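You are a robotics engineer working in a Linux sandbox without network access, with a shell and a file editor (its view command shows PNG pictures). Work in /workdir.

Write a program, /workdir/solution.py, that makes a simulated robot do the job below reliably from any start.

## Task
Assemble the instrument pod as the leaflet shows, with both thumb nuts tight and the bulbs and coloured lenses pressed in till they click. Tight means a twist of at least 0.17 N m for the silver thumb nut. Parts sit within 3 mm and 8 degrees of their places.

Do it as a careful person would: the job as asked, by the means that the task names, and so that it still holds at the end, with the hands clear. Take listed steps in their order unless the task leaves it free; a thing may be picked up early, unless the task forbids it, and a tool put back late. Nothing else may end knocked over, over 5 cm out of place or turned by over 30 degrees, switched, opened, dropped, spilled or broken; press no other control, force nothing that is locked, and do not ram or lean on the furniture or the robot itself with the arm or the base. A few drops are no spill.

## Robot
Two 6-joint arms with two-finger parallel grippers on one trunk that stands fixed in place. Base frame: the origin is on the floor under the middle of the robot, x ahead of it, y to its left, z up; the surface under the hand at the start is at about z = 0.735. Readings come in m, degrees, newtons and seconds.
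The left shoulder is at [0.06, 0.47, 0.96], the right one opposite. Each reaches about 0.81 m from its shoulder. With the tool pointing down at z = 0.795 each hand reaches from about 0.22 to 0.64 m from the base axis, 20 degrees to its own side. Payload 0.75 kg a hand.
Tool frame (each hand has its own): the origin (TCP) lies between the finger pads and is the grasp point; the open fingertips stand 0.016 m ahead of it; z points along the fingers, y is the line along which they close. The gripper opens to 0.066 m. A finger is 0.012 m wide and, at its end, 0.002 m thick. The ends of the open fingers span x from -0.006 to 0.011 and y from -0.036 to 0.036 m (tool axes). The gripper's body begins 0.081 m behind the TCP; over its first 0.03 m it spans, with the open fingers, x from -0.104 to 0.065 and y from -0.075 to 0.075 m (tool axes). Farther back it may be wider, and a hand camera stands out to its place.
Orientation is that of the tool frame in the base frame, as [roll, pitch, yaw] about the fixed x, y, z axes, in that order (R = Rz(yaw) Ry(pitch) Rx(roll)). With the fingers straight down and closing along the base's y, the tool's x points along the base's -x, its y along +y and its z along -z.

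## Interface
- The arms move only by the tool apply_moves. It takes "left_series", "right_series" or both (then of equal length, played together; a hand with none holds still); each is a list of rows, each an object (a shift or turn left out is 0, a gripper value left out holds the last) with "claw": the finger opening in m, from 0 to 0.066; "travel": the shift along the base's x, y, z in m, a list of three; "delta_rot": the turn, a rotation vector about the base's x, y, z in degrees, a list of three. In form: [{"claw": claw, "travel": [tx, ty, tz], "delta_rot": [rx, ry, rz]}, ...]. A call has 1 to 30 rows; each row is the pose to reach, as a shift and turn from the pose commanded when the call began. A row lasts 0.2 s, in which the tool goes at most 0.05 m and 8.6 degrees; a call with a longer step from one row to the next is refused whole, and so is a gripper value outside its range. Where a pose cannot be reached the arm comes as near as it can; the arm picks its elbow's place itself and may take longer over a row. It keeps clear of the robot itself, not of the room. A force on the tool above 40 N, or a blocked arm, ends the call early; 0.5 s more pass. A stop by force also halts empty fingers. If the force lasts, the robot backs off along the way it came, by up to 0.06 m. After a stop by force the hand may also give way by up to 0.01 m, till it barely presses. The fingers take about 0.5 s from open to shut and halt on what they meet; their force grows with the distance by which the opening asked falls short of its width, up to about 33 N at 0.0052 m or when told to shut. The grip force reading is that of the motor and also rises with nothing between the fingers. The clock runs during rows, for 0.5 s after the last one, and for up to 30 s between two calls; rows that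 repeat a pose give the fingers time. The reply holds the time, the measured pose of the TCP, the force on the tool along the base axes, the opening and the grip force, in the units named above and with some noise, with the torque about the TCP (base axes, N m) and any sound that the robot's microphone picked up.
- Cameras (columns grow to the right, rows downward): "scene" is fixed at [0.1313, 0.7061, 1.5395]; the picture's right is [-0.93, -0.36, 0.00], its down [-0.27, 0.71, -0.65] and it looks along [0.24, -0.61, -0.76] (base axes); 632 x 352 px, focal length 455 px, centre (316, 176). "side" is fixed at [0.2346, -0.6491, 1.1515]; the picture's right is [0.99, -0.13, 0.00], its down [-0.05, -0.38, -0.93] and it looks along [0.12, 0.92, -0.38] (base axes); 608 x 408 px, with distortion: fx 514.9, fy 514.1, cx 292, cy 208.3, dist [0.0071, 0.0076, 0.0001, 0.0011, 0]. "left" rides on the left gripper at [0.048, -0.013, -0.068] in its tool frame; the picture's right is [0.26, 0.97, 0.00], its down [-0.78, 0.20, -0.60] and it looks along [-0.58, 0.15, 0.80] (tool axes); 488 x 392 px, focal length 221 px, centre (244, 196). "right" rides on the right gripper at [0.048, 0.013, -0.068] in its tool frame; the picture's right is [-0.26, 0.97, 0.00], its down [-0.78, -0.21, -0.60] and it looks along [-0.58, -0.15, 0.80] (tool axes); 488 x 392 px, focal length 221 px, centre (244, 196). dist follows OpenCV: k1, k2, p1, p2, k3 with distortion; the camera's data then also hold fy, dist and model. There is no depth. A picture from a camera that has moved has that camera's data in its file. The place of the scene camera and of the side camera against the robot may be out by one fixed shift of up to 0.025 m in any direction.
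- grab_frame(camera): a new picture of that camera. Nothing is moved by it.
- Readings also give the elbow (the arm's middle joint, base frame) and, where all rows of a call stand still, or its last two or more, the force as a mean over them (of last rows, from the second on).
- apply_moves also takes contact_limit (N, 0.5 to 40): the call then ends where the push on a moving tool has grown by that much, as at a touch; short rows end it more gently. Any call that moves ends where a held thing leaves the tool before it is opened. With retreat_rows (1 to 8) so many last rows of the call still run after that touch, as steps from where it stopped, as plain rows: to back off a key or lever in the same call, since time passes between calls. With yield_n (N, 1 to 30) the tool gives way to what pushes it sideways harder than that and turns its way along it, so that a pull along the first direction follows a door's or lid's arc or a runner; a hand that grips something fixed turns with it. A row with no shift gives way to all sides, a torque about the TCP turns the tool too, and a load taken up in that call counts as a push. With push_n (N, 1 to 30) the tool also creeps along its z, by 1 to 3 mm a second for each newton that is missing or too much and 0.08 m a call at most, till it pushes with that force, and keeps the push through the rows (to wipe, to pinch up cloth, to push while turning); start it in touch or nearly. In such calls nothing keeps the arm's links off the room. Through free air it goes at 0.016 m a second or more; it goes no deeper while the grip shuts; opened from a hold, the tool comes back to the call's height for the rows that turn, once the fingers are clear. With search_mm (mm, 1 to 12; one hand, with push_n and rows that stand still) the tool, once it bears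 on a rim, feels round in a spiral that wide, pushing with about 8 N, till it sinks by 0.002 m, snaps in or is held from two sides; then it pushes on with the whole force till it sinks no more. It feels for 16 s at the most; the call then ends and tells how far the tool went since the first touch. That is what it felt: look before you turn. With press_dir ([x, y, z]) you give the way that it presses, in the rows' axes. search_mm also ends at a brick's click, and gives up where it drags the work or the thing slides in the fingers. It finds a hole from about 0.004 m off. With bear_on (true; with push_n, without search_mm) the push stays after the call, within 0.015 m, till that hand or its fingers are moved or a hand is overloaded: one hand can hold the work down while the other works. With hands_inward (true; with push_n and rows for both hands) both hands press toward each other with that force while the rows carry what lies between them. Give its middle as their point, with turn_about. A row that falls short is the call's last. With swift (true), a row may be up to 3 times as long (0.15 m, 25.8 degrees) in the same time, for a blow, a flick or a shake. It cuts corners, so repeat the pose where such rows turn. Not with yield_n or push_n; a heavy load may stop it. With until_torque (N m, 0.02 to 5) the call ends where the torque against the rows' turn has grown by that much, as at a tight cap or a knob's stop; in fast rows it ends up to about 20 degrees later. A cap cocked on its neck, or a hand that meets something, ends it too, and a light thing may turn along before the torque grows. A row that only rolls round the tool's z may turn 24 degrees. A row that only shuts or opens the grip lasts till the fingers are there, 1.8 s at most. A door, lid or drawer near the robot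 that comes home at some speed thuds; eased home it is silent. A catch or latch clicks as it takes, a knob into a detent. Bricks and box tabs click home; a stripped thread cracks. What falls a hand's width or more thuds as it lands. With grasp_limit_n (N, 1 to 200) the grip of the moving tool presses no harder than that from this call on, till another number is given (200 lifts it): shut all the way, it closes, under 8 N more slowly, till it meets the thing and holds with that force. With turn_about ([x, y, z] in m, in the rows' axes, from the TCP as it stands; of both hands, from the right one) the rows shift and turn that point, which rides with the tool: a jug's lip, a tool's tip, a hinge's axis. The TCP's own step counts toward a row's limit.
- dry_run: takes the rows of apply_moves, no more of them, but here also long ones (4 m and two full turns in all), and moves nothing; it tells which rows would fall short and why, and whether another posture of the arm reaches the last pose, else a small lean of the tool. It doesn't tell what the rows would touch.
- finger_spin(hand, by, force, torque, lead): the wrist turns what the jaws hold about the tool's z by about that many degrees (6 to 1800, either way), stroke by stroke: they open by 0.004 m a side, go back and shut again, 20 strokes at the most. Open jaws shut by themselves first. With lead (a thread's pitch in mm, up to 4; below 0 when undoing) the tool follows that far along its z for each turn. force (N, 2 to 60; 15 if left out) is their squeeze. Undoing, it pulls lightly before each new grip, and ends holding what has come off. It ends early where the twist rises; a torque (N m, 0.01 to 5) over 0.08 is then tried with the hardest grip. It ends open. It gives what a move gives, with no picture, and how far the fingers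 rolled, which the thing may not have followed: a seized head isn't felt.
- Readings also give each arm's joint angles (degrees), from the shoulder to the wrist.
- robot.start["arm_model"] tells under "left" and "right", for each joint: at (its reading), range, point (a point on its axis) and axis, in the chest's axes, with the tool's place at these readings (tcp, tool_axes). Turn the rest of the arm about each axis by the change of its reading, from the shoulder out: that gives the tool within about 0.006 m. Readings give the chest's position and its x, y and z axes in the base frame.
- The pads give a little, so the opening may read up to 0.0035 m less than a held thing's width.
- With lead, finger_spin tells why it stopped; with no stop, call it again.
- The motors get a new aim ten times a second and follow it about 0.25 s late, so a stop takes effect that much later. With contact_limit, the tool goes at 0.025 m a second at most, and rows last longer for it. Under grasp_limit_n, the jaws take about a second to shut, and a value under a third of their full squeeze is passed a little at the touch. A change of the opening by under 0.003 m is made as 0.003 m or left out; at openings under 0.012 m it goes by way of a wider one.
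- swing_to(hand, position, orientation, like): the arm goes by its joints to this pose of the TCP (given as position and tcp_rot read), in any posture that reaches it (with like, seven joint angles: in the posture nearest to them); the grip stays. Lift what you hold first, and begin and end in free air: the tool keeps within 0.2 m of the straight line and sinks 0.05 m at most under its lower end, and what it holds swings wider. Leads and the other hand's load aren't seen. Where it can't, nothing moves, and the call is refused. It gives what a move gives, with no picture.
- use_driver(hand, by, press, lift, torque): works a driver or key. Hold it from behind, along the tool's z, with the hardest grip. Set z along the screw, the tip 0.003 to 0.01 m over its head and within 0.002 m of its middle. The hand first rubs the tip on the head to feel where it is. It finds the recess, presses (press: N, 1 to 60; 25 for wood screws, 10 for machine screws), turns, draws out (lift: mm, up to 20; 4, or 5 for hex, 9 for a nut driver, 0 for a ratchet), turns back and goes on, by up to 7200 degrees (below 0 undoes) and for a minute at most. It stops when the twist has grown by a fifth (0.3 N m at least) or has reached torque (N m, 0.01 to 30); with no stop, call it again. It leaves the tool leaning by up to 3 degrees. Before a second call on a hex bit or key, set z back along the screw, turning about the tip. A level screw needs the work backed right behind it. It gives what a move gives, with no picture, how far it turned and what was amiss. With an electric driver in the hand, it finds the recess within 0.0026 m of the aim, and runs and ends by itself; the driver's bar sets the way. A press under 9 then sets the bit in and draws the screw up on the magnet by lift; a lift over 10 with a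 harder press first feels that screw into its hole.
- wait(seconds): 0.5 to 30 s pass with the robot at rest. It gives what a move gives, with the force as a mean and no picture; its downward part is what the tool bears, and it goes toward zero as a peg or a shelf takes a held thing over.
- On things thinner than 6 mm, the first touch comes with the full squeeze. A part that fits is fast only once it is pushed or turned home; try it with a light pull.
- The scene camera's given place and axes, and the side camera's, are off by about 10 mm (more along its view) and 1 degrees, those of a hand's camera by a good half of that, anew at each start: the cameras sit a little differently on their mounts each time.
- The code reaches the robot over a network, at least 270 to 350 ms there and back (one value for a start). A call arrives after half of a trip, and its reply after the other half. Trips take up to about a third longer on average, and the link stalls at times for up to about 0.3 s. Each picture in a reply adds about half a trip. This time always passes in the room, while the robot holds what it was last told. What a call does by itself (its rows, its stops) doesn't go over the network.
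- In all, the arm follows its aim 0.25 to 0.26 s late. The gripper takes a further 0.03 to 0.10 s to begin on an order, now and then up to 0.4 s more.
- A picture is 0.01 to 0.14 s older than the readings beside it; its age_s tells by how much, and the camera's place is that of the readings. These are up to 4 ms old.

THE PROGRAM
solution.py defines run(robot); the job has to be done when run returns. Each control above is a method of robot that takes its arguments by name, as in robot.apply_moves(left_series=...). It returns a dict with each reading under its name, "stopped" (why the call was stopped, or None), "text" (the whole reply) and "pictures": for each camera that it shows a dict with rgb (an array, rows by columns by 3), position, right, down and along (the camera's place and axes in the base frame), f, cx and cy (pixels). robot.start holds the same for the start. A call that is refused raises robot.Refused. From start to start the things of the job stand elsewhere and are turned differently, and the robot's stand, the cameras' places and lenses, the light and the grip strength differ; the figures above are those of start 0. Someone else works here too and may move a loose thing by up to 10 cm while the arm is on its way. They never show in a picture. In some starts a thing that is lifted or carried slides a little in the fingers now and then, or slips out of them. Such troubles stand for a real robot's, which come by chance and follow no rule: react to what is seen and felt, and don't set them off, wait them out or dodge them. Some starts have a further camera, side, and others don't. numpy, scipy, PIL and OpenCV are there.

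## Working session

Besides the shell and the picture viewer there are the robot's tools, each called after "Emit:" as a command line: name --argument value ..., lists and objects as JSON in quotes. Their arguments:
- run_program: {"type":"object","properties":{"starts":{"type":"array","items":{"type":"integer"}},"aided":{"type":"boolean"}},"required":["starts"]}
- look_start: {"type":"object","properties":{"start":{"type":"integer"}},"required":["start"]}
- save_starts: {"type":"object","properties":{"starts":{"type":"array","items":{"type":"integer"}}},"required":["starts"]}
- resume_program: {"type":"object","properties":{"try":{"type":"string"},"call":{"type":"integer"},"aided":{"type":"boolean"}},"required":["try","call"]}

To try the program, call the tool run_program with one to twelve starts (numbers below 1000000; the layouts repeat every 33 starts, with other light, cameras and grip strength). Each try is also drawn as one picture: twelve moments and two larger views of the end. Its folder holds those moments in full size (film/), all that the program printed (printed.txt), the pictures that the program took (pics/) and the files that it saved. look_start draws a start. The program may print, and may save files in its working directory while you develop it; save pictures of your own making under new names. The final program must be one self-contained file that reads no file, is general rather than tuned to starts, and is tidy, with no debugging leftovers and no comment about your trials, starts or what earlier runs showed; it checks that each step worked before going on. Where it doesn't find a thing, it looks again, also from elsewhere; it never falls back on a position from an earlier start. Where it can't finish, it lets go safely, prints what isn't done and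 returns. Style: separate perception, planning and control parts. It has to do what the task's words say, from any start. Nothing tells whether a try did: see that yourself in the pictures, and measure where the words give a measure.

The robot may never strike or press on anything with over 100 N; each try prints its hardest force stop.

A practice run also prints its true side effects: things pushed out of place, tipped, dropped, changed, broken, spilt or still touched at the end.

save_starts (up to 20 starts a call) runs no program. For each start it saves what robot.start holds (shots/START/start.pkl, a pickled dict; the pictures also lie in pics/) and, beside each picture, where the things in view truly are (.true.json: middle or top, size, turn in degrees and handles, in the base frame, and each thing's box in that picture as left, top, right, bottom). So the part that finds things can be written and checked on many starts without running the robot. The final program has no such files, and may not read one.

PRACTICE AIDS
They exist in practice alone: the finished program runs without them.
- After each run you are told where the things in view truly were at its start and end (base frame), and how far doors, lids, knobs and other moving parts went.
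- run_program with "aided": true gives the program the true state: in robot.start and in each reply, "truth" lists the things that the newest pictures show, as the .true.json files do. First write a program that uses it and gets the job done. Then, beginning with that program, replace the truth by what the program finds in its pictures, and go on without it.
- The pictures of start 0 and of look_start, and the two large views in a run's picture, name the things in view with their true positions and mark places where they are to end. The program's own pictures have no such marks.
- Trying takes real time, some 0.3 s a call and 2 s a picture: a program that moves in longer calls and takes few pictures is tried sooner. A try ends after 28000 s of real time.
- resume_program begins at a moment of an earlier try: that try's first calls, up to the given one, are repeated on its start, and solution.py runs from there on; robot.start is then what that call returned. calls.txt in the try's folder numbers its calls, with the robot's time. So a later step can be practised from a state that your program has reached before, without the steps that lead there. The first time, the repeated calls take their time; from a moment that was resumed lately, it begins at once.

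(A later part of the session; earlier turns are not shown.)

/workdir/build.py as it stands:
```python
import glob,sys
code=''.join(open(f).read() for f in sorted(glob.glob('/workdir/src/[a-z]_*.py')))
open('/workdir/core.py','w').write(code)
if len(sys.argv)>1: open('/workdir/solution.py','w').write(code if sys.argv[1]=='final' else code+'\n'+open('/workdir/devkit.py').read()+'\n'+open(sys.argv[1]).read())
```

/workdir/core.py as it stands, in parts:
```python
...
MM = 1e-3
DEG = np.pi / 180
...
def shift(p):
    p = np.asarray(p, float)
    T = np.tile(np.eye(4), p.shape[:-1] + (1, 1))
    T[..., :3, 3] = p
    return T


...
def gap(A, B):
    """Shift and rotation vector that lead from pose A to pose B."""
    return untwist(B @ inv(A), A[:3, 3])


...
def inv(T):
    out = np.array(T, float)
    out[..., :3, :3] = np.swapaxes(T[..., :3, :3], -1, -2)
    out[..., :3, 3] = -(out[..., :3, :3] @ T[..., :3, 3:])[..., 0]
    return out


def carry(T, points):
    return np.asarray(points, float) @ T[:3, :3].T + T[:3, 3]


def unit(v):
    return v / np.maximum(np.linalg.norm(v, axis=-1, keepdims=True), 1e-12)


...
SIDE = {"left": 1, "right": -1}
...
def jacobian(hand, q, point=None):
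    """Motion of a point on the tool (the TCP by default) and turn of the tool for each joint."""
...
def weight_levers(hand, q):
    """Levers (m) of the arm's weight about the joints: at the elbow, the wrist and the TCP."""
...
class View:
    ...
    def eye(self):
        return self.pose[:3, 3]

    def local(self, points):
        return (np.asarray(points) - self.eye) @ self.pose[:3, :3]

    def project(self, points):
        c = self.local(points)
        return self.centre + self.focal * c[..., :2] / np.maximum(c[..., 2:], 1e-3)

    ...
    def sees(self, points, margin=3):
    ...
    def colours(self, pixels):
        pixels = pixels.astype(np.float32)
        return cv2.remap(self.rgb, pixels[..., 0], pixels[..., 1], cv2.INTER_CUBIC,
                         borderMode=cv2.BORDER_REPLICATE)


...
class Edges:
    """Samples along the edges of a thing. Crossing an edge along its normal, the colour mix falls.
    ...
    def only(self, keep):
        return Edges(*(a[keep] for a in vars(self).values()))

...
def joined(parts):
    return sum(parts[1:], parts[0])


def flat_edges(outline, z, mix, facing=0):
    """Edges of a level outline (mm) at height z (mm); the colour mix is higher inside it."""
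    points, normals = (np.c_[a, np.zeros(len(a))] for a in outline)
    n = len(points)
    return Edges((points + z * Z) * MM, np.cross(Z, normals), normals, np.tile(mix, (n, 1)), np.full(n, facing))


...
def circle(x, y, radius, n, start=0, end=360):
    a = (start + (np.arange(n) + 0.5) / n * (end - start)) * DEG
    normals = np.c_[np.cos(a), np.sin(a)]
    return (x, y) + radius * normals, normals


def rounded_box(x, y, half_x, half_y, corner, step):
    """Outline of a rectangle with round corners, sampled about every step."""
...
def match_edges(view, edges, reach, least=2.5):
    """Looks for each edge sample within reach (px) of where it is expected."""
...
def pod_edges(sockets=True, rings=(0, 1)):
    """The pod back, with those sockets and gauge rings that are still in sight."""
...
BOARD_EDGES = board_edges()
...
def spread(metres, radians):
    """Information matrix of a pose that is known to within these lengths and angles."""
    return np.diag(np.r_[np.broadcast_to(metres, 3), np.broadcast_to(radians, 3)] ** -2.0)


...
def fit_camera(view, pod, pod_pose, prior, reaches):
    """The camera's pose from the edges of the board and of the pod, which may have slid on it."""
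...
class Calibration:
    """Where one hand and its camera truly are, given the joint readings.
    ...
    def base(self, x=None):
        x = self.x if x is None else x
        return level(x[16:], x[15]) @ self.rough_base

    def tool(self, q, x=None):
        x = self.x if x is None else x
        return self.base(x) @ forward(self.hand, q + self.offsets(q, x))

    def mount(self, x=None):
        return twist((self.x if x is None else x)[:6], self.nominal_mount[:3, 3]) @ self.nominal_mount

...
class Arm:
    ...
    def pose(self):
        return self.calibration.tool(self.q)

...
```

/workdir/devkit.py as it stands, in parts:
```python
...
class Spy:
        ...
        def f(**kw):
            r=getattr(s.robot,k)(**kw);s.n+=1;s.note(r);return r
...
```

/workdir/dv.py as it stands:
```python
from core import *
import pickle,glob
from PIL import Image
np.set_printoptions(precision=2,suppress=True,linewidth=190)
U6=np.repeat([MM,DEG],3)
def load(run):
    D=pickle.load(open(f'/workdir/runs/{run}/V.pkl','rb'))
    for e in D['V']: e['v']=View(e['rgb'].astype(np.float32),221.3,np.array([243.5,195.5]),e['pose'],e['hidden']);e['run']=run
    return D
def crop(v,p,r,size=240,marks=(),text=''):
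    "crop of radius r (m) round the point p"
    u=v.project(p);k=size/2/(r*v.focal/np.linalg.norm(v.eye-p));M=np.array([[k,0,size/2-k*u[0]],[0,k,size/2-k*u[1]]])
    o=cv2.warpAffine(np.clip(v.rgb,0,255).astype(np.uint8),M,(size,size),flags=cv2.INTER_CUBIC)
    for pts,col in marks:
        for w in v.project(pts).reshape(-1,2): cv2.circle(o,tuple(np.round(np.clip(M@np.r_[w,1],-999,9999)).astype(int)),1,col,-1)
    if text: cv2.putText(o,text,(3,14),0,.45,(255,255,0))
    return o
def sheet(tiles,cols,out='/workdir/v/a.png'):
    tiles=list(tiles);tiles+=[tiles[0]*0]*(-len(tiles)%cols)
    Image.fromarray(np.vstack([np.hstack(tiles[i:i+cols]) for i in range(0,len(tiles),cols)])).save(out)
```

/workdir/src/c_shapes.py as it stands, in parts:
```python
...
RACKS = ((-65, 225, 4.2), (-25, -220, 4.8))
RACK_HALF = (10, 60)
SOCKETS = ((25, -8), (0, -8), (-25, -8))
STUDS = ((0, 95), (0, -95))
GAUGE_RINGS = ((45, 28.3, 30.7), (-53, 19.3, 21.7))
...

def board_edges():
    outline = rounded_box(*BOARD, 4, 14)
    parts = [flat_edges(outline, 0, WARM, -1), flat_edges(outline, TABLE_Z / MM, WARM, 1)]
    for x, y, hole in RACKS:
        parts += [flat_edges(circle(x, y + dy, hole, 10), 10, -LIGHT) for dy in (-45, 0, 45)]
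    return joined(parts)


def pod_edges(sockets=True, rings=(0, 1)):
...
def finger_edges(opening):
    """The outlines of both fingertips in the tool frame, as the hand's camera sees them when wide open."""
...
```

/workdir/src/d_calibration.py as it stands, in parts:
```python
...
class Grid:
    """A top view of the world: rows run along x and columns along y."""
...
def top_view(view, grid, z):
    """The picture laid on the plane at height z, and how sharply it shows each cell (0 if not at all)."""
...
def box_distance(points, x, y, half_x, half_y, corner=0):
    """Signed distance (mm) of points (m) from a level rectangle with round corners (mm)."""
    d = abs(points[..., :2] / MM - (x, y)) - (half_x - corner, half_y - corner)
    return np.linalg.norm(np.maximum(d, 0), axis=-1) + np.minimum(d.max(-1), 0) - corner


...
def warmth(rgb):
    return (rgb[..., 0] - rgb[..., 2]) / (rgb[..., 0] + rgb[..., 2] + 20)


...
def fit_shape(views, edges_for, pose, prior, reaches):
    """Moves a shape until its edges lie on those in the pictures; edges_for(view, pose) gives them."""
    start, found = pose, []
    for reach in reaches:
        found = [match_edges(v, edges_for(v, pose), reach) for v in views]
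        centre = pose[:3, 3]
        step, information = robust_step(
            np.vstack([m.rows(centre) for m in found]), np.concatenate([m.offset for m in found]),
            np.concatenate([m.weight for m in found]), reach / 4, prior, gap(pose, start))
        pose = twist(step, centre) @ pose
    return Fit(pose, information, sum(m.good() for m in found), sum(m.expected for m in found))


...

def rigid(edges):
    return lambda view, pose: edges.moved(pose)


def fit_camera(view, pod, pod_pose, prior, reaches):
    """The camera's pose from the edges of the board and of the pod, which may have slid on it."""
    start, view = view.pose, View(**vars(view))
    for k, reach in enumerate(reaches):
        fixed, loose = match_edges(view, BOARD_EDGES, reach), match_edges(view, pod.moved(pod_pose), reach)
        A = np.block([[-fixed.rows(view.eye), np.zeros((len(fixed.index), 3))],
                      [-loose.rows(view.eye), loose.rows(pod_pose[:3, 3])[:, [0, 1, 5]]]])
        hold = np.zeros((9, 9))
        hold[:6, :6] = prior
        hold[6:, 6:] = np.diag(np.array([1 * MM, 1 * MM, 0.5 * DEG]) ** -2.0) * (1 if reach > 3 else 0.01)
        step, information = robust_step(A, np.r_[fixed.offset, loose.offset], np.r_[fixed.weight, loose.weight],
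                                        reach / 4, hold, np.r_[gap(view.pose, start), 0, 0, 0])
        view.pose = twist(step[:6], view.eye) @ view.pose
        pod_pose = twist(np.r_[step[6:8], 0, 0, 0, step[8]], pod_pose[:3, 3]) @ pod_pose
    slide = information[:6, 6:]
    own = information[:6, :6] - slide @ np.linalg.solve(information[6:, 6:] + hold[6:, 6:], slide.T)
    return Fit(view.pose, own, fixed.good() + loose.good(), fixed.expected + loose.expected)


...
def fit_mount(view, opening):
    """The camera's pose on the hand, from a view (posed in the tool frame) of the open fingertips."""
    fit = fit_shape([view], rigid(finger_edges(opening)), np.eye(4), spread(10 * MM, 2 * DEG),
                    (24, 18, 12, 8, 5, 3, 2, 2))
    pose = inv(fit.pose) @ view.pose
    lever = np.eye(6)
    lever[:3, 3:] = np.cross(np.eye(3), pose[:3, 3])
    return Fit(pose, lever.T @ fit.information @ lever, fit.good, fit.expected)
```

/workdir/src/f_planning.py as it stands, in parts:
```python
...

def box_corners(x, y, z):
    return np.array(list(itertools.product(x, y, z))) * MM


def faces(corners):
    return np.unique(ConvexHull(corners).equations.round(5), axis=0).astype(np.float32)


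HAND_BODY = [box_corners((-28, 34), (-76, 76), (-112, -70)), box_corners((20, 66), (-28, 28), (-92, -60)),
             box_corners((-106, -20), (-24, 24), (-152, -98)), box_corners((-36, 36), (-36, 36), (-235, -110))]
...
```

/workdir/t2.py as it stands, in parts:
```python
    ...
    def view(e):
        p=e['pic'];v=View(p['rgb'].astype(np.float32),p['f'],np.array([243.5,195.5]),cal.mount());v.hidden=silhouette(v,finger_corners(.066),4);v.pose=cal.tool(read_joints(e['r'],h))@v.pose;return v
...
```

View /workdir/v/a.png

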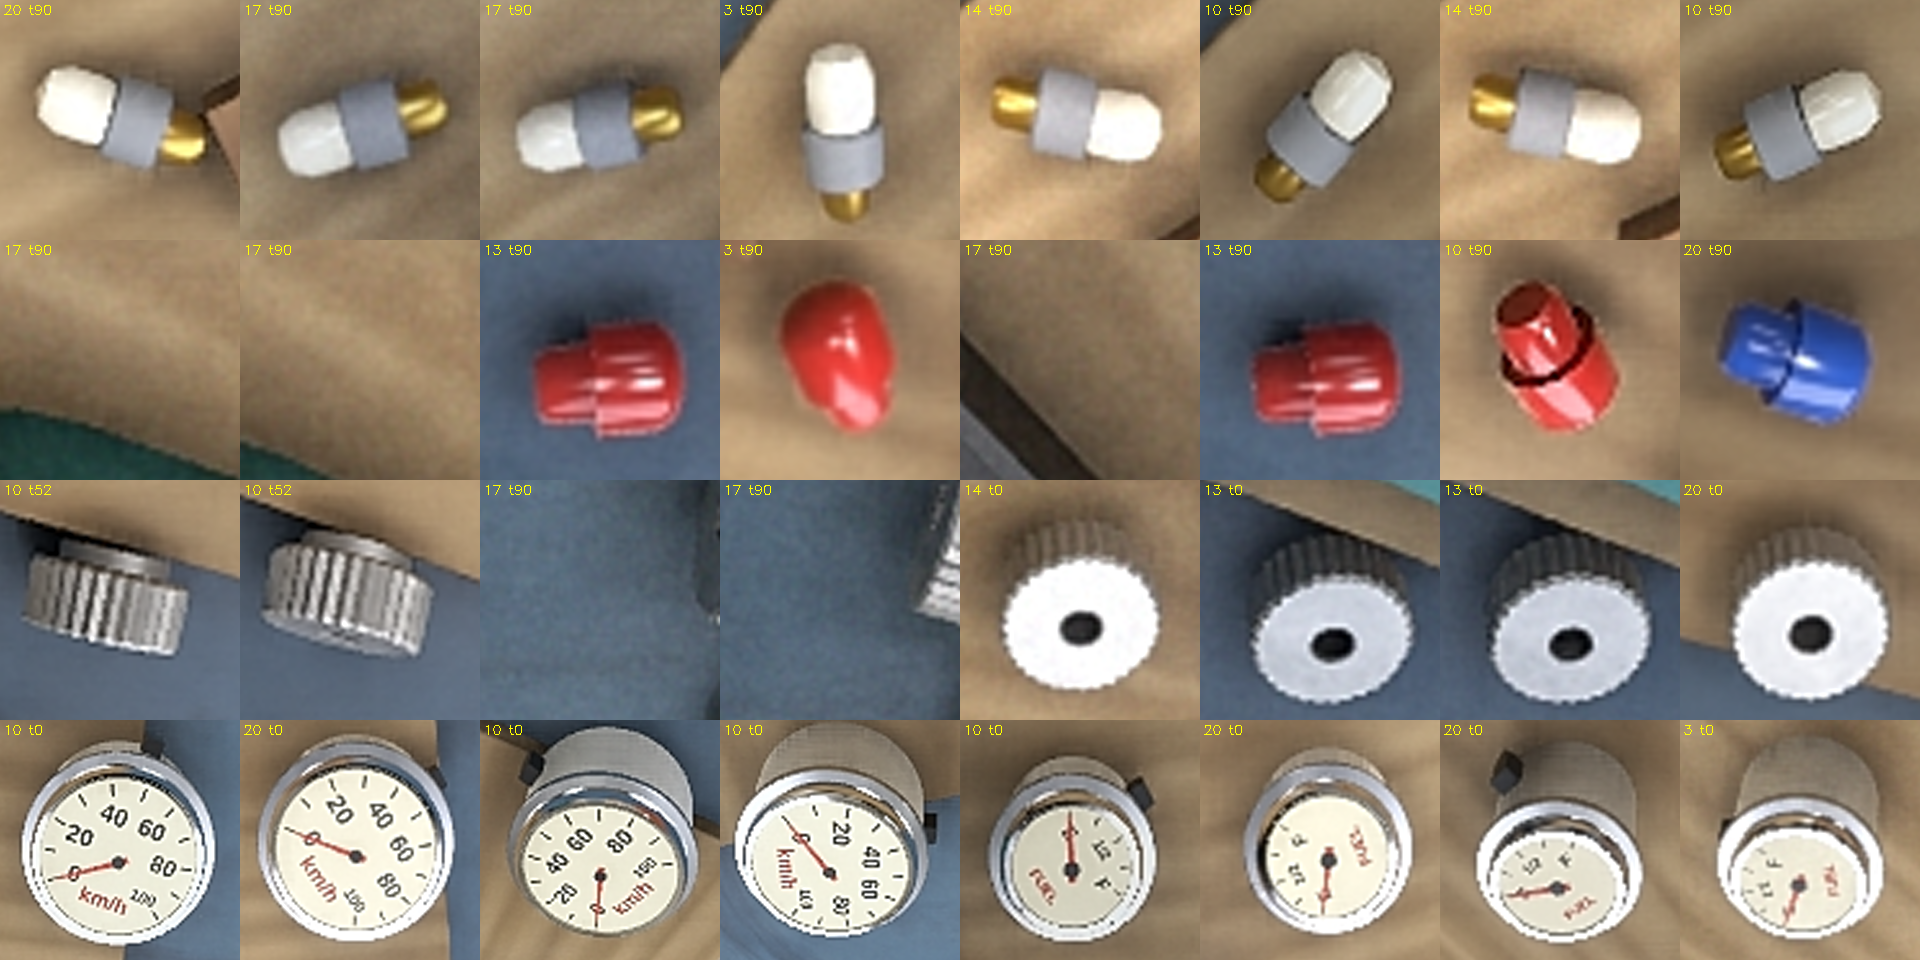

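```bash
cd /workdir; for s in 3 10 13 14 17 20; do echo == $s; grep -v '^t ' runs/009_start$s/log.txt | cut -c1-230 | sed 's/  x \[.*\] chi/ chi/'; done; python3 - <<'E'
from dv import *
T=[]
for s,h in((17,'right'),(17,'left')):
    V=[e for e in load(f'009_start{s}')['V'] if e['h']==h and e['tag']=='survey']
    for e in V[:6]:
        o=e['rgb'].copy();v=e['v'];P=np.vstack([BOARD_EDGES.points,pod_edges().points])
        for u in v.project(P[v.sees(P)]): cv2.circle(o,tuple(np.round(u).astype(int)),1,(255,0,255),-1)
        T.append(cv2.resize(o,None,fx=.66,fy=.66,interpolation=cv2.INTER_AREA))
sheet(T,6)
E
```

```text
== 3
left mount 1.0 board [396. -72.] -2.0
 0.98/267/14.0/2.2 0.93/99/4.7/0.7 0.84/31/0.7/0.1 1.00/22/6.1/0.5 0.75/352/0.9/0.4 1.00/93/0.7/0.2 0.97/360/1.8/0.2 0.95/371/2.7/0.1 0.80/215/1.5/0.4 0.98/223/0.8/0.4 1.00/54/2.3/0.7 0.99/278/0.6/0.2
 chi [1.15 1.14 2.71 0.92 2.04 2.5  1.3  2.51 3.02 3.35 2.3  2.11 1.44]
right mount 1.0 board [392. -84.] 0.0
 0.95/413/28.4/4.7 0.89/340/3.0/0.4 0.83/84/3.3/0.4 0.72/21/1.6/0.2 0.93/125/1.8/0.3 1.00/52/2.0/0.6 0.98/318/1.0/0.4 0.89/357/2.2/0.4 0.79/127/2.7/2.2 0.97/357/1.2/0.5
 chi [ 1.53  0.77  1.7   1.49  2.95  2.22  2.67  1.72  3.24 22.9   3.8 ]
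== 10
left mount 0.9880952380952381 board [400.  92.] 4.0
 0.94/409/22.8/3.5 0.85/262/2.4/0.3 0.59/50/7.7/0.3 0.71/20/0.5/0.2 0.77/336/2.1/0.6 0.89/406/1.0/0.1 0.98/360/2.3/0.5 0.92/375/1.8/0.3 0.79/162/2.4/1.2 0.75/103/2.0/0.4 0.94/50/2.8/0.9 0.97/323/1.4/0.4
 chi [ 1.8   2.23  2.36  1.68  3.81  2.05  2.87  3.41 14.97  3.55  2.35  2.16]
right mount 1.0 board [420. 108.] -4.0
 0.96/299/25.0/4.5 0.97/89/3.2/0.5 0.72/26/1.2/0.1 1.00/21/2.2/0.2 0.89/162/1.8/0.3 1.00/56/2.1/0.8 0.97/289/1.6/0.4 0.87/338/1.9/0.2 0.76/357/1.5/0.4
 chi [0.89 1.66 2.47 0.72 1.48 1.51 1.98 2.49 1.51 1.75]
== 13
left mount 1.0 board [424.  28.] 0.0
 0.90/389/16.2/2.3 0.86/161/2.5/0.7 0.78/69/12.6/0.1 1.00/16/1.4/0.2 0.72/334/0.9/0.2 0.85/138/0.1/0.1 0.93/344/0.7/0.2 0.90/326/1.9/0.2 0.54/129/5.4/1.4
 chi [0.79 0.93 2.   2.16 1.37 0.99 0.71 0.43 1.33]
right mount 1.0 board [420.   0.] 2.0
 0.90/393/25.3/3.1 0.87/216/2.2/0.2 0.80/82/4.3/0.5 1.00/18/2.7/0.8 0.88/148/2.8/0.4 1.00/52/1.6/0.6 0.93/284/1.5/0.5 0.87/328/0.9/0.2 0.56/159/5.4/0.3
 chi [1.2  3.41 3.52 4.11 2.24 2.15 1.86 2.41 1.27]
== 14
left mount 1.0 board [500. -40.] 4.0
 1.00/217/12.5/2.2 0.91/105/5.0/1.1 0.98/199/1.1/0.3 0.69/24/1.4/0.2 0.76/363/1.6/0.4 0.85/114/0.7/0.2 0.97/364/1.1/0.2 0.92/376/2.1/0.3 0.75/181/0.8/0.1 0.82/124/1.5/0.3 1.00/55/2.5/0.6 0.96/269/0.7/0.1
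 chi [1.31 2.68 2.63 1.17 0.78 2.25 1.51 2.1  1.9  1.21 2.73 1.69 1.11]
right mount 0.9880952380952381 board [488. -48.] 2.0
 0.91/332/12.3/2.1 0.85/303/3.3/0.2 0.93/351/2.0/0.3 0.73/22/1.7/0.4 0.88/123/2.2/0.3 1.00/54/1.3/0.3 0.98/322/0.6/0.2 0.87/347/1.3/0.3 0.86/157/2.0/0.2 0.91/366/0.9/0.3
 chi [0.93 1.61 3.27 1.37 1.9  1.98 1.94 1.69 1.67 2.1  2.25]
== 17
left mount 1.0 board [408. 120.] 0.0
 0.96/428/10.2/1.6 0.88/274/1.4/0.1 0.83/92/2.3/0.3 0.79/22/1.5/0.1 0.76/356/1.8/0.3 0.87/444/0.6/0.1 0.98/365/1.7/0.2 0.90/409/1.2/0.0 0.89/133/1.1/0.1 0.90/123/1.4/0.3 0.91/52/2.1/0.6 0.98/319/0.7/0.4
 chi [0.73 1.44 1.99 0.85 2.17 1.79 1.75 2.16 1.67 1.44 2.86 1.93 2.22]
right mount 0.4642857142857143 board [444. 116.] -4.0
 0.30/88/40.8/15.7 0.47/56/123.6/22.8 0.38/61/158.9/26.3 0.31/36/126.4/21.4 0.25/52/18.0/9.0 0.41/37/57.1/13.8 0.23/62/14.2/3.2 0.34/128/66.0/14.5 0.33/131/65.3/13.6 0.44/210/15.9/10.7 0.24/27/47.3/13.5 0.18/64/20.5/5.7
 chi [8.66]
== 20
left mount 0.9880952380952381 board [428.  52.] 2.0
 0.92/390/21.2/3.3 0.86/185/3.0/0.5 0.81/103/3.5/0.3 1.00/21/1.4/0.2 0.77/359/2.1/0.6 0.93/300/0.4/0.1 0.98/363/2.4/0.5 0.93/372/1.8/0.1 0.82/167/2.2/1.6 0.94/313/0.8/0.7
 chi [ 1.33  2.1   3.37  1.95  2.65  2.33  2.48  3.95  2.49 15.54  3.18]
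right mount 1.0 board [432.   8.] 0.0
 0.92/388/21.3/3.4 0.84/214/3.0/0.2 0.87/129/1.6/0.3 1.00/17/0.3/0.2 0.86/142/0.7/0.4 1.00/52/1.8/0.5 0.97/296/0.7/0.3 0.88/361/2.0/0.4 0.74/254/1.5/0.8 0.90/379/0.8/0.1 0.96/281/0.3/0.2 0.97/362/0.7/0.2
 chi [1.27 2.38 1.93 1.87 0.78 1.5  1.21 1.8  2.84 2.29 1.68 1.18 1.8 ]
```

View /workdir/v/a.png

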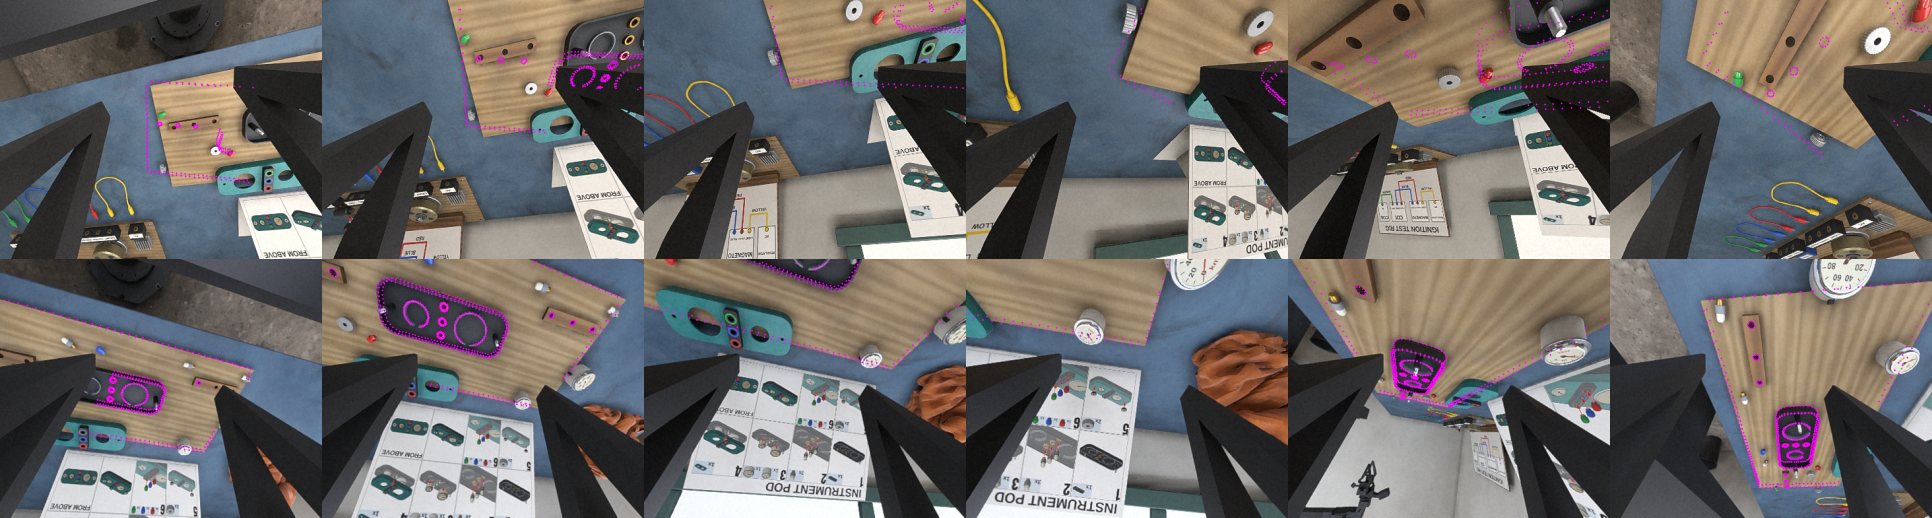

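```bash
cd /workdir; cat >> dv.py <<'E'
def getcal(D,h):
    x,b,m=D['cal'][h];c=Calibration(h,m);c.x=x;c.rough_base=b;return c
def overlay(v,P,sc=1,col=(255,0,255)):
    o=cv2.resize(np.clip(v.rgb,0,255).astype(np.uint8),None,fx=sc,fy=sc,interpolation=cv2.INTER_CUBIC if sc>1 else cv2.INTER_AREA)
    for u in v.project(P[v.sees(P)]): 
        u=np.round((u+.5)*sc-.5).astype(int);o[u[1],u[0]]=col;o[u[1],u[0]+1]=col
    return o
E
python3 - <<'E'
from dv import *
T=[]
for s,h in((3,'right'),(10,'left'),(20,'left'),(13,'right'),(13,'left'),(14,'left')):
    D=load(f'009_start{s}');cal=getcal(D,h)
    for k,e in enumerate([e for e in D['V'] if e['h']==h]):
        v=e['v'];f=fit_camera(v,pod_edges(),np.eye(4),spread(2*MM,1*DEG),(10,7,5,3,2,2));tool=cal.tool(e['q']);g=gap(tool,f.pose@inv(cal.mount()))
        if np.linalg.norm(g[3:])>.45*DEG and f.good>100:
            print(s,h,k,e['tag'][:8],'%.2f'%f.share,f.good,(e['q']/DEG).round(0),'dq',np.linalg.solve(jacobian(h,e['q']),(cal.base()[:3,:3].T@g.reshape(2,3).T).T.ravel())/DEG,weight_levers(h,e['q'])[3:])
            v.pose=f.pose;T.append(overlay(v,np.vstack([BOARD_EDGES.points,pod_edges().points])))
sheet(T[:8],4)
E
```

```text
3 right 8 survey 0.78 124 [ 29.  -6. 169.   3. -19.  -1.] dq [-1.01  0.03  0.34 -5.88 -0.28  3.29] [0.   0.12]
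10 left 8 survey 0.79 161 [ -8. -12. 170.  51. -22. -30.] dq [ 0.11 -0.29  0.15  1.15  0.22  0.  ] [0.02 0.11]
20 left 8 survey 0.83 169 [-38.   1. 164.  -4. -27.  -1.] dq [ 0.44  0.38  0.56  1.22 -1.4   0.4 ] [-0.    0.13]
13 right 16 blue war 0.84 344 [ 56.  16. 123.  -1.  23.  -1.] dq [ 0.16 -0.11  0.04  0.07 -0.39 -0.07] [0.   0.06]
13 left 8 survey 0.56 144 [-43.  -2. 161.  -3. -20.   2.] dq [ 1.18 -1.28 -0.46  4.12  2.38 -3.24] [-0.    0.13]
```

View /workdir/v/a.png

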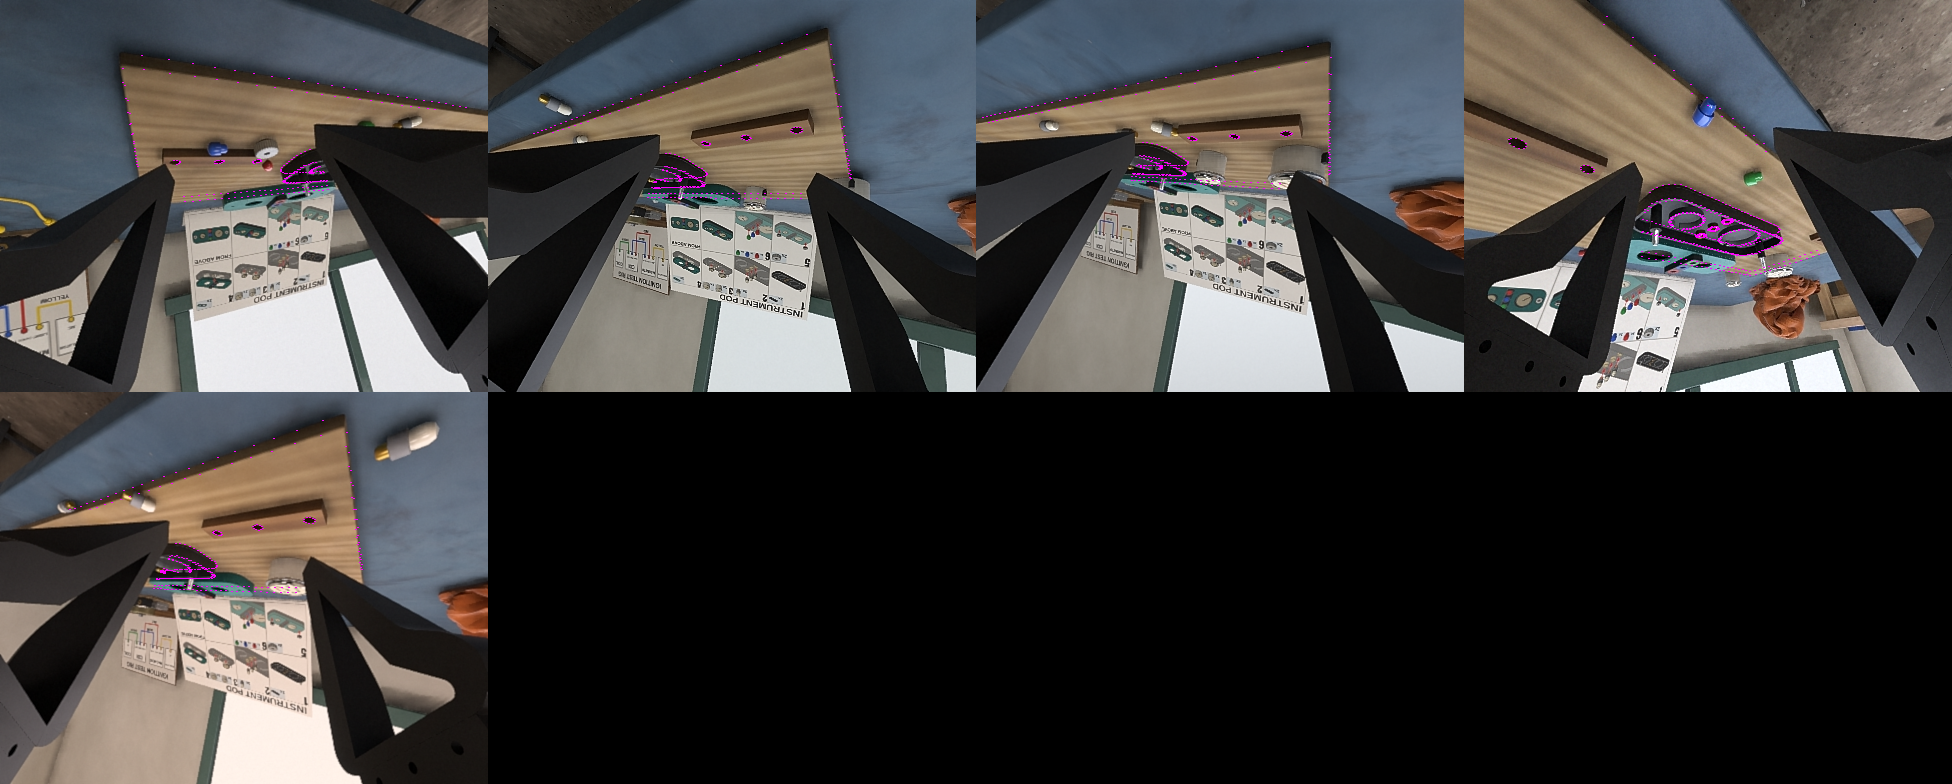

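```bash
cd /workdir; python3 - <<'E'
f='src/d_calibration.py';s=open(f).read()
s=s.replace('''def rigid(edges):
    return lambda view, pose: edges.moved(pose)
''','''def from_above(view, edges):
    """Leaves out what is seen at a grazing angle, where edges crowd and hide each other."""
    return edges.only(unit(view.eye - edges.points)[:, 2] > 0.42)


def rigid(edges):
    return lambda view, pose, reach: from_above(view, edges.moved(pose))
''')
s=s.replace("edges_for(v, pose), reach)","edges_for(v, pose, reach), reach)").replace("edges_for(view, pose) gives","edges_for(view, pose, reach) gives")
s=s.replace("fixed, loose = match_edges(view, BOARD_EDGES, reach), match_edges(view, pod.moved(pod_pose), reach)","fixed, loose = (match_edges(view, from_above(view, e), reach) for e in (BOARD_EDGES, pod.moved(pod_pose)))")
s=s.replace('''    fit = fit_shape([view], rigid(finger_edges(opening)), np.eye(4), spread(10 * MM, 2 * DEG),
                    (24, 18, 12, 8, 5, 3, 2, 2))
''','''    edges = finger_edges(opening)
    guesses = itertools.product((0, -7 * MM, 7 * MM), (0, -7 * MM, 7 * MM), (0, -9 * MM, 9 * MM))
    fits = []
    for guess in guesses:
        fits.append(fit_shape([view], lambda _, pose, __: edges.moved(pose), shift(guess), spread(10 * MM, DEG),
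                              (20, 14, 10, 7, 5, 3, 2, 2)))
        if fits[-1].share > 0.9:
            break
    fit = max(fits, key=lambda f: f.share)
''')
open(f,'w').write(s)
f='src/f_planning.py';s=open(f).read()
a=s.index('def box_corners');b=s.index('HAND_BODY')
helpers=s[a:b];s=s[:a]+s[b:];open(f,'w').write(s)
f='src/c_shapes.py';s=open(f).read()
s=s.replace('def board_edges():',helpers+'def board_edges():')
s=s.replace("for dy in (-45, 0, 45)]\n","for dy in (-45, 0, 45)]\n        rack = rounded_box(x, y, *RACK_HALF, 1, 7)\n        parts += [flat_edges(rack, 10, -RACK_MIX, -1), flat_edges(rack, 0, -RACK_MIX, 1)]\n")
s=s.replace("RACK_HALF = (10, 60)\n","RACK_HALF = (10, 60)\nRACK_MIX = np.array([-0.4, 1.2, 0])\n")
open(f,'w').write(s)
E
cat > src/e_parts.py <<'E'


# ======================================================================================
# Perception: the loose parts. A part's frame has its origin at the end that goes in first and its
# z along its axis; a gauge's x points to its key.
# ======================================================================================

WOOD = np.array([170.0, 138, 98])


@dataclass
class Solid:
    """A convex piece of a part."""
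    corners: np.ndarray
    colour: tuple = None
    planes: np.ndarray = None

    def __post_init__(self):
        if self.planes is None:
            self.planes = faces(self.corners)

    def moved(self, T):
        return Solid(carry(T, self.corners), self.colour, self.planes @ inv(T))

    def hides(self, points, eye):
        """Whether the solid lies between each point and the eye."""
        height = points @ self.planes[:, :3].T + self.planes[:, 3] + 0.05 * MM
        rate = (eye - points) @ self.planes[:, :3].T
        t = -height / np.where(abs(rate) < 1e-9, 1e-9, rate)
        return np.where(rate < 0, t, 0).max(1) < np.where(rate >= 0, t, 1).min(1)


def lathe(colour, *profile):
    """A round solid from its profile of (height, radius) in mm."""
    return Solid(np.vstack([np.c_[circle(0, 0, r * 1.003, 32)[0], np.full(32, z)] for z, r in profile]) * MM, colour)


def outline_edges(view, solids, reach, screens=()):
    """The outlines of coloured solids as the camera sees them past each other and past the screens."""
    parts = []
    for solid in (s for s in solids if s.colour):
        ring = cv2.convexHull(view.project(solid.corners).astype(np.float32), returnPoints=False)[:, 0]
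        corners = solid.corners[np.r_[ring, ring[0]]]
        run = np.r_[0, np.linalg.norm(np.diff(view.project(corners), axis=0), axis=1).cumsum()]
        at = np.linspace(0, run[-1], int(np.clip(run[-1] / 2, 12, 70)), endpoint=False) + 1e-3
        k = np.clip(np.searchsorted(run, at) - 1, 0, len(ring) - 1)
        along = corners[k + 1] - corners[k]
        points = corners[k] + along * ((at - run[k]) / np.maximum(run[k + 1] - run[k], 1e-6))[:, None]
        normals = unit(np.cross(along, view.eye - points))
        normals *= np.sign(((points - solid.corners.mean(0)) * normals).sum(1))[:, None]
        beyond = points + normals * (reach + 1.5) * view.local(points)[:, 2:] / view.focal
        contrast = solid.colour - view.colours(view.project(beyond)[None])[0]
        mix = unit(contrast - 0.65 * np.outer(contrast @ unit(np.array(solid.colour)), unit(np.array(solid.colour))))
        hidden = np.any([s.hides(points, view.eye) for s in (*solids, *screens) if s is not solid], 0)
        parts.append(Edges(points, unit(along), normals, mix, np.zeros(len(at))).only(~hidden))
    return joined(parts)
E
python3 build.py; cat > m1.py <<'E'
from dv import *
from scipy.optimize import least_squares
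import sys
RUNS=[load(f'009_start{s}') for s in(3,10,13,14,17,20,26)]
def wood(V):
    g=Grid((-.11,.15),(-.29,.29),.006);P=g.points(0);C=[]
    for e in V:
        rgb,w=top_view(e['v'],g,0);C.append(rgb[(w>0)&(warmth(rgb)>.1)&(box_distance(P,58,0,115,125)>0)])
    return np.median(np.concatenate(C),0)
for D in RUNS:
    D['V']=[e for e in D['V'] if not(e['run'].endswith('17') and e['h']=='right')]
    for h in SIDE:
        V=[e for e in D['V'] if e['h']==h]
        if not V: continue
        w=wood([e for e in V if e['tag']=='survey']);print(V[0]['run'],h,w,end='; ')
        for e in V: e['v'].rgb*=WOOD/w;e['wood']=w
pickle.dump(RUNS,open('RUNS.pkl','wb'))
print()
# rack size and colours
for k,(x,y,_) in enumerate(RACKS):
  for z,fac in((10,-1),(0,1)):
    off={0:[],1:[]}
    for D in RUNS:
        for e in D['V']:
            v=e['v'];E=from_above(v,flat_edges(rounded_box(x,y,*RACK_HALF,1,4),z,-RACK_MIX,fac));m=match_edges(v,E,5)
            N=E.normals[m.index];d=m.offset/(m.slope*N).sum(1)/MM
            for a in(0,1): off[a]+=list(d[abs(N[:,a])>.9])
    print('rack',k,z,[np.percentile(off[a],[25,50,75]) for a in(0,1)])
for name in('red','green','blue','bulb','nut'):
    C=[]
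    for D in RUNS:
        for e in D['V']:
            if name in e['tag'] and e['t']['tilt'] in(0,90):
                P=e['p']+np.random.randn(1,40,3)*.0015*[1,1,0]+([0,0,.007] if name=='nut' else 0)+([.006,0,0] if name=='nut' else 0);C.append(np.median(e['v'].colours(e['v'].project(P))[0],0))
    print(name,np.percentile(C,[10,50,90],axis=0).round().tolist())
E
python3 m1.py
```

```text
009_start3 left [187.16 158.76 120.79]; 009_start3 right [170.47 141.03 104.68]; 009_start10 left [152.01 129.5   97.71]; 009_start10 right [165.56 138.14 103.88]; 009_start13 left [167.28 131.18  95.33]; 009_start13 right [156.79 133.92 103.7 ]; 009_start14 left [192.12 158.83 119.14]; 009_start14 right [180.76 150.52 112.49]; 009_start17 left [154.52 134.93 107.67]; 009_start20 left [163.13 138.75 105.94]; 009_start20 right [155.58 130.25  97.88]; 009_start26 left [160.61 136.77 104.  ]; 
rack 0 10 [array([-0.8 ,  0.81,  2.98]), array([-4.27, -3.66, -0.88])]
rack 0 0 [array([0.41, 0.84, 1.6 ]), array([-3.96, -3.39, -1.44])]
rack 1 10 [array([-2.35,  0.85,  2.13]), array([-4.62, -3.7 , -2.29])]
rack 1 0 [array([0.14, 0.7 , 1.38]), array([-5.18, -4.34, -3.09])]
red [[151.0, 43.0, 37.0], [219.0, 65.0, 57.0], [244.0, 80.0, 71.0]]
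green [[57.0, 139.0, 69.0], [65.0, 158.0, 78.0], [93.0, 187.0, 101.0]]
blue [[59.0, 89.0, 167.0], [68.0, 104.0, 197.0], [81.0, 115.0, 206.0]]
bulb [[143.0, 138.0, 135.0], [168.0, 162.0, 156.0], [205.0, 195.0, 178.0]]
nut [[180.0, 174.0, 167.0], [208.0, 201.0, 195.0], [245.0, 239.0, 231.0]]
```

```bash
cd /workdir; ls; wc -l src/*.py devkit.py x1.py dv.py m1.py build.py
```

```text
D.pkl
D2.pkl
M.pkl
M2.pkl
RUNS.pkl
S.pkl
__pycache__
an1.py
an2.py
an3.py
an4.py
an5.py
ba.py
ba2.py
build.py
core.py
devkit.py
dv.py
fing.py
fing2.py
lib0.py
m1.py
mont.py
pics
runs
shots
solution.py
src
start0
t1.py
t2.py
truth.py
v
vis0.py
x1.py
  179 src/a_geometry.py
  175 src/b_edges.py
  103 src/c_shapes.py
  225 src/d_calibration.py
   56 src/e_parts.py
   87 src/f_planning.py
  137 src/g_control.py
   25 devkit.py
   61 x1.py
   27 dv.py
   35 m1.py
    4 build.py
 1114 total
```

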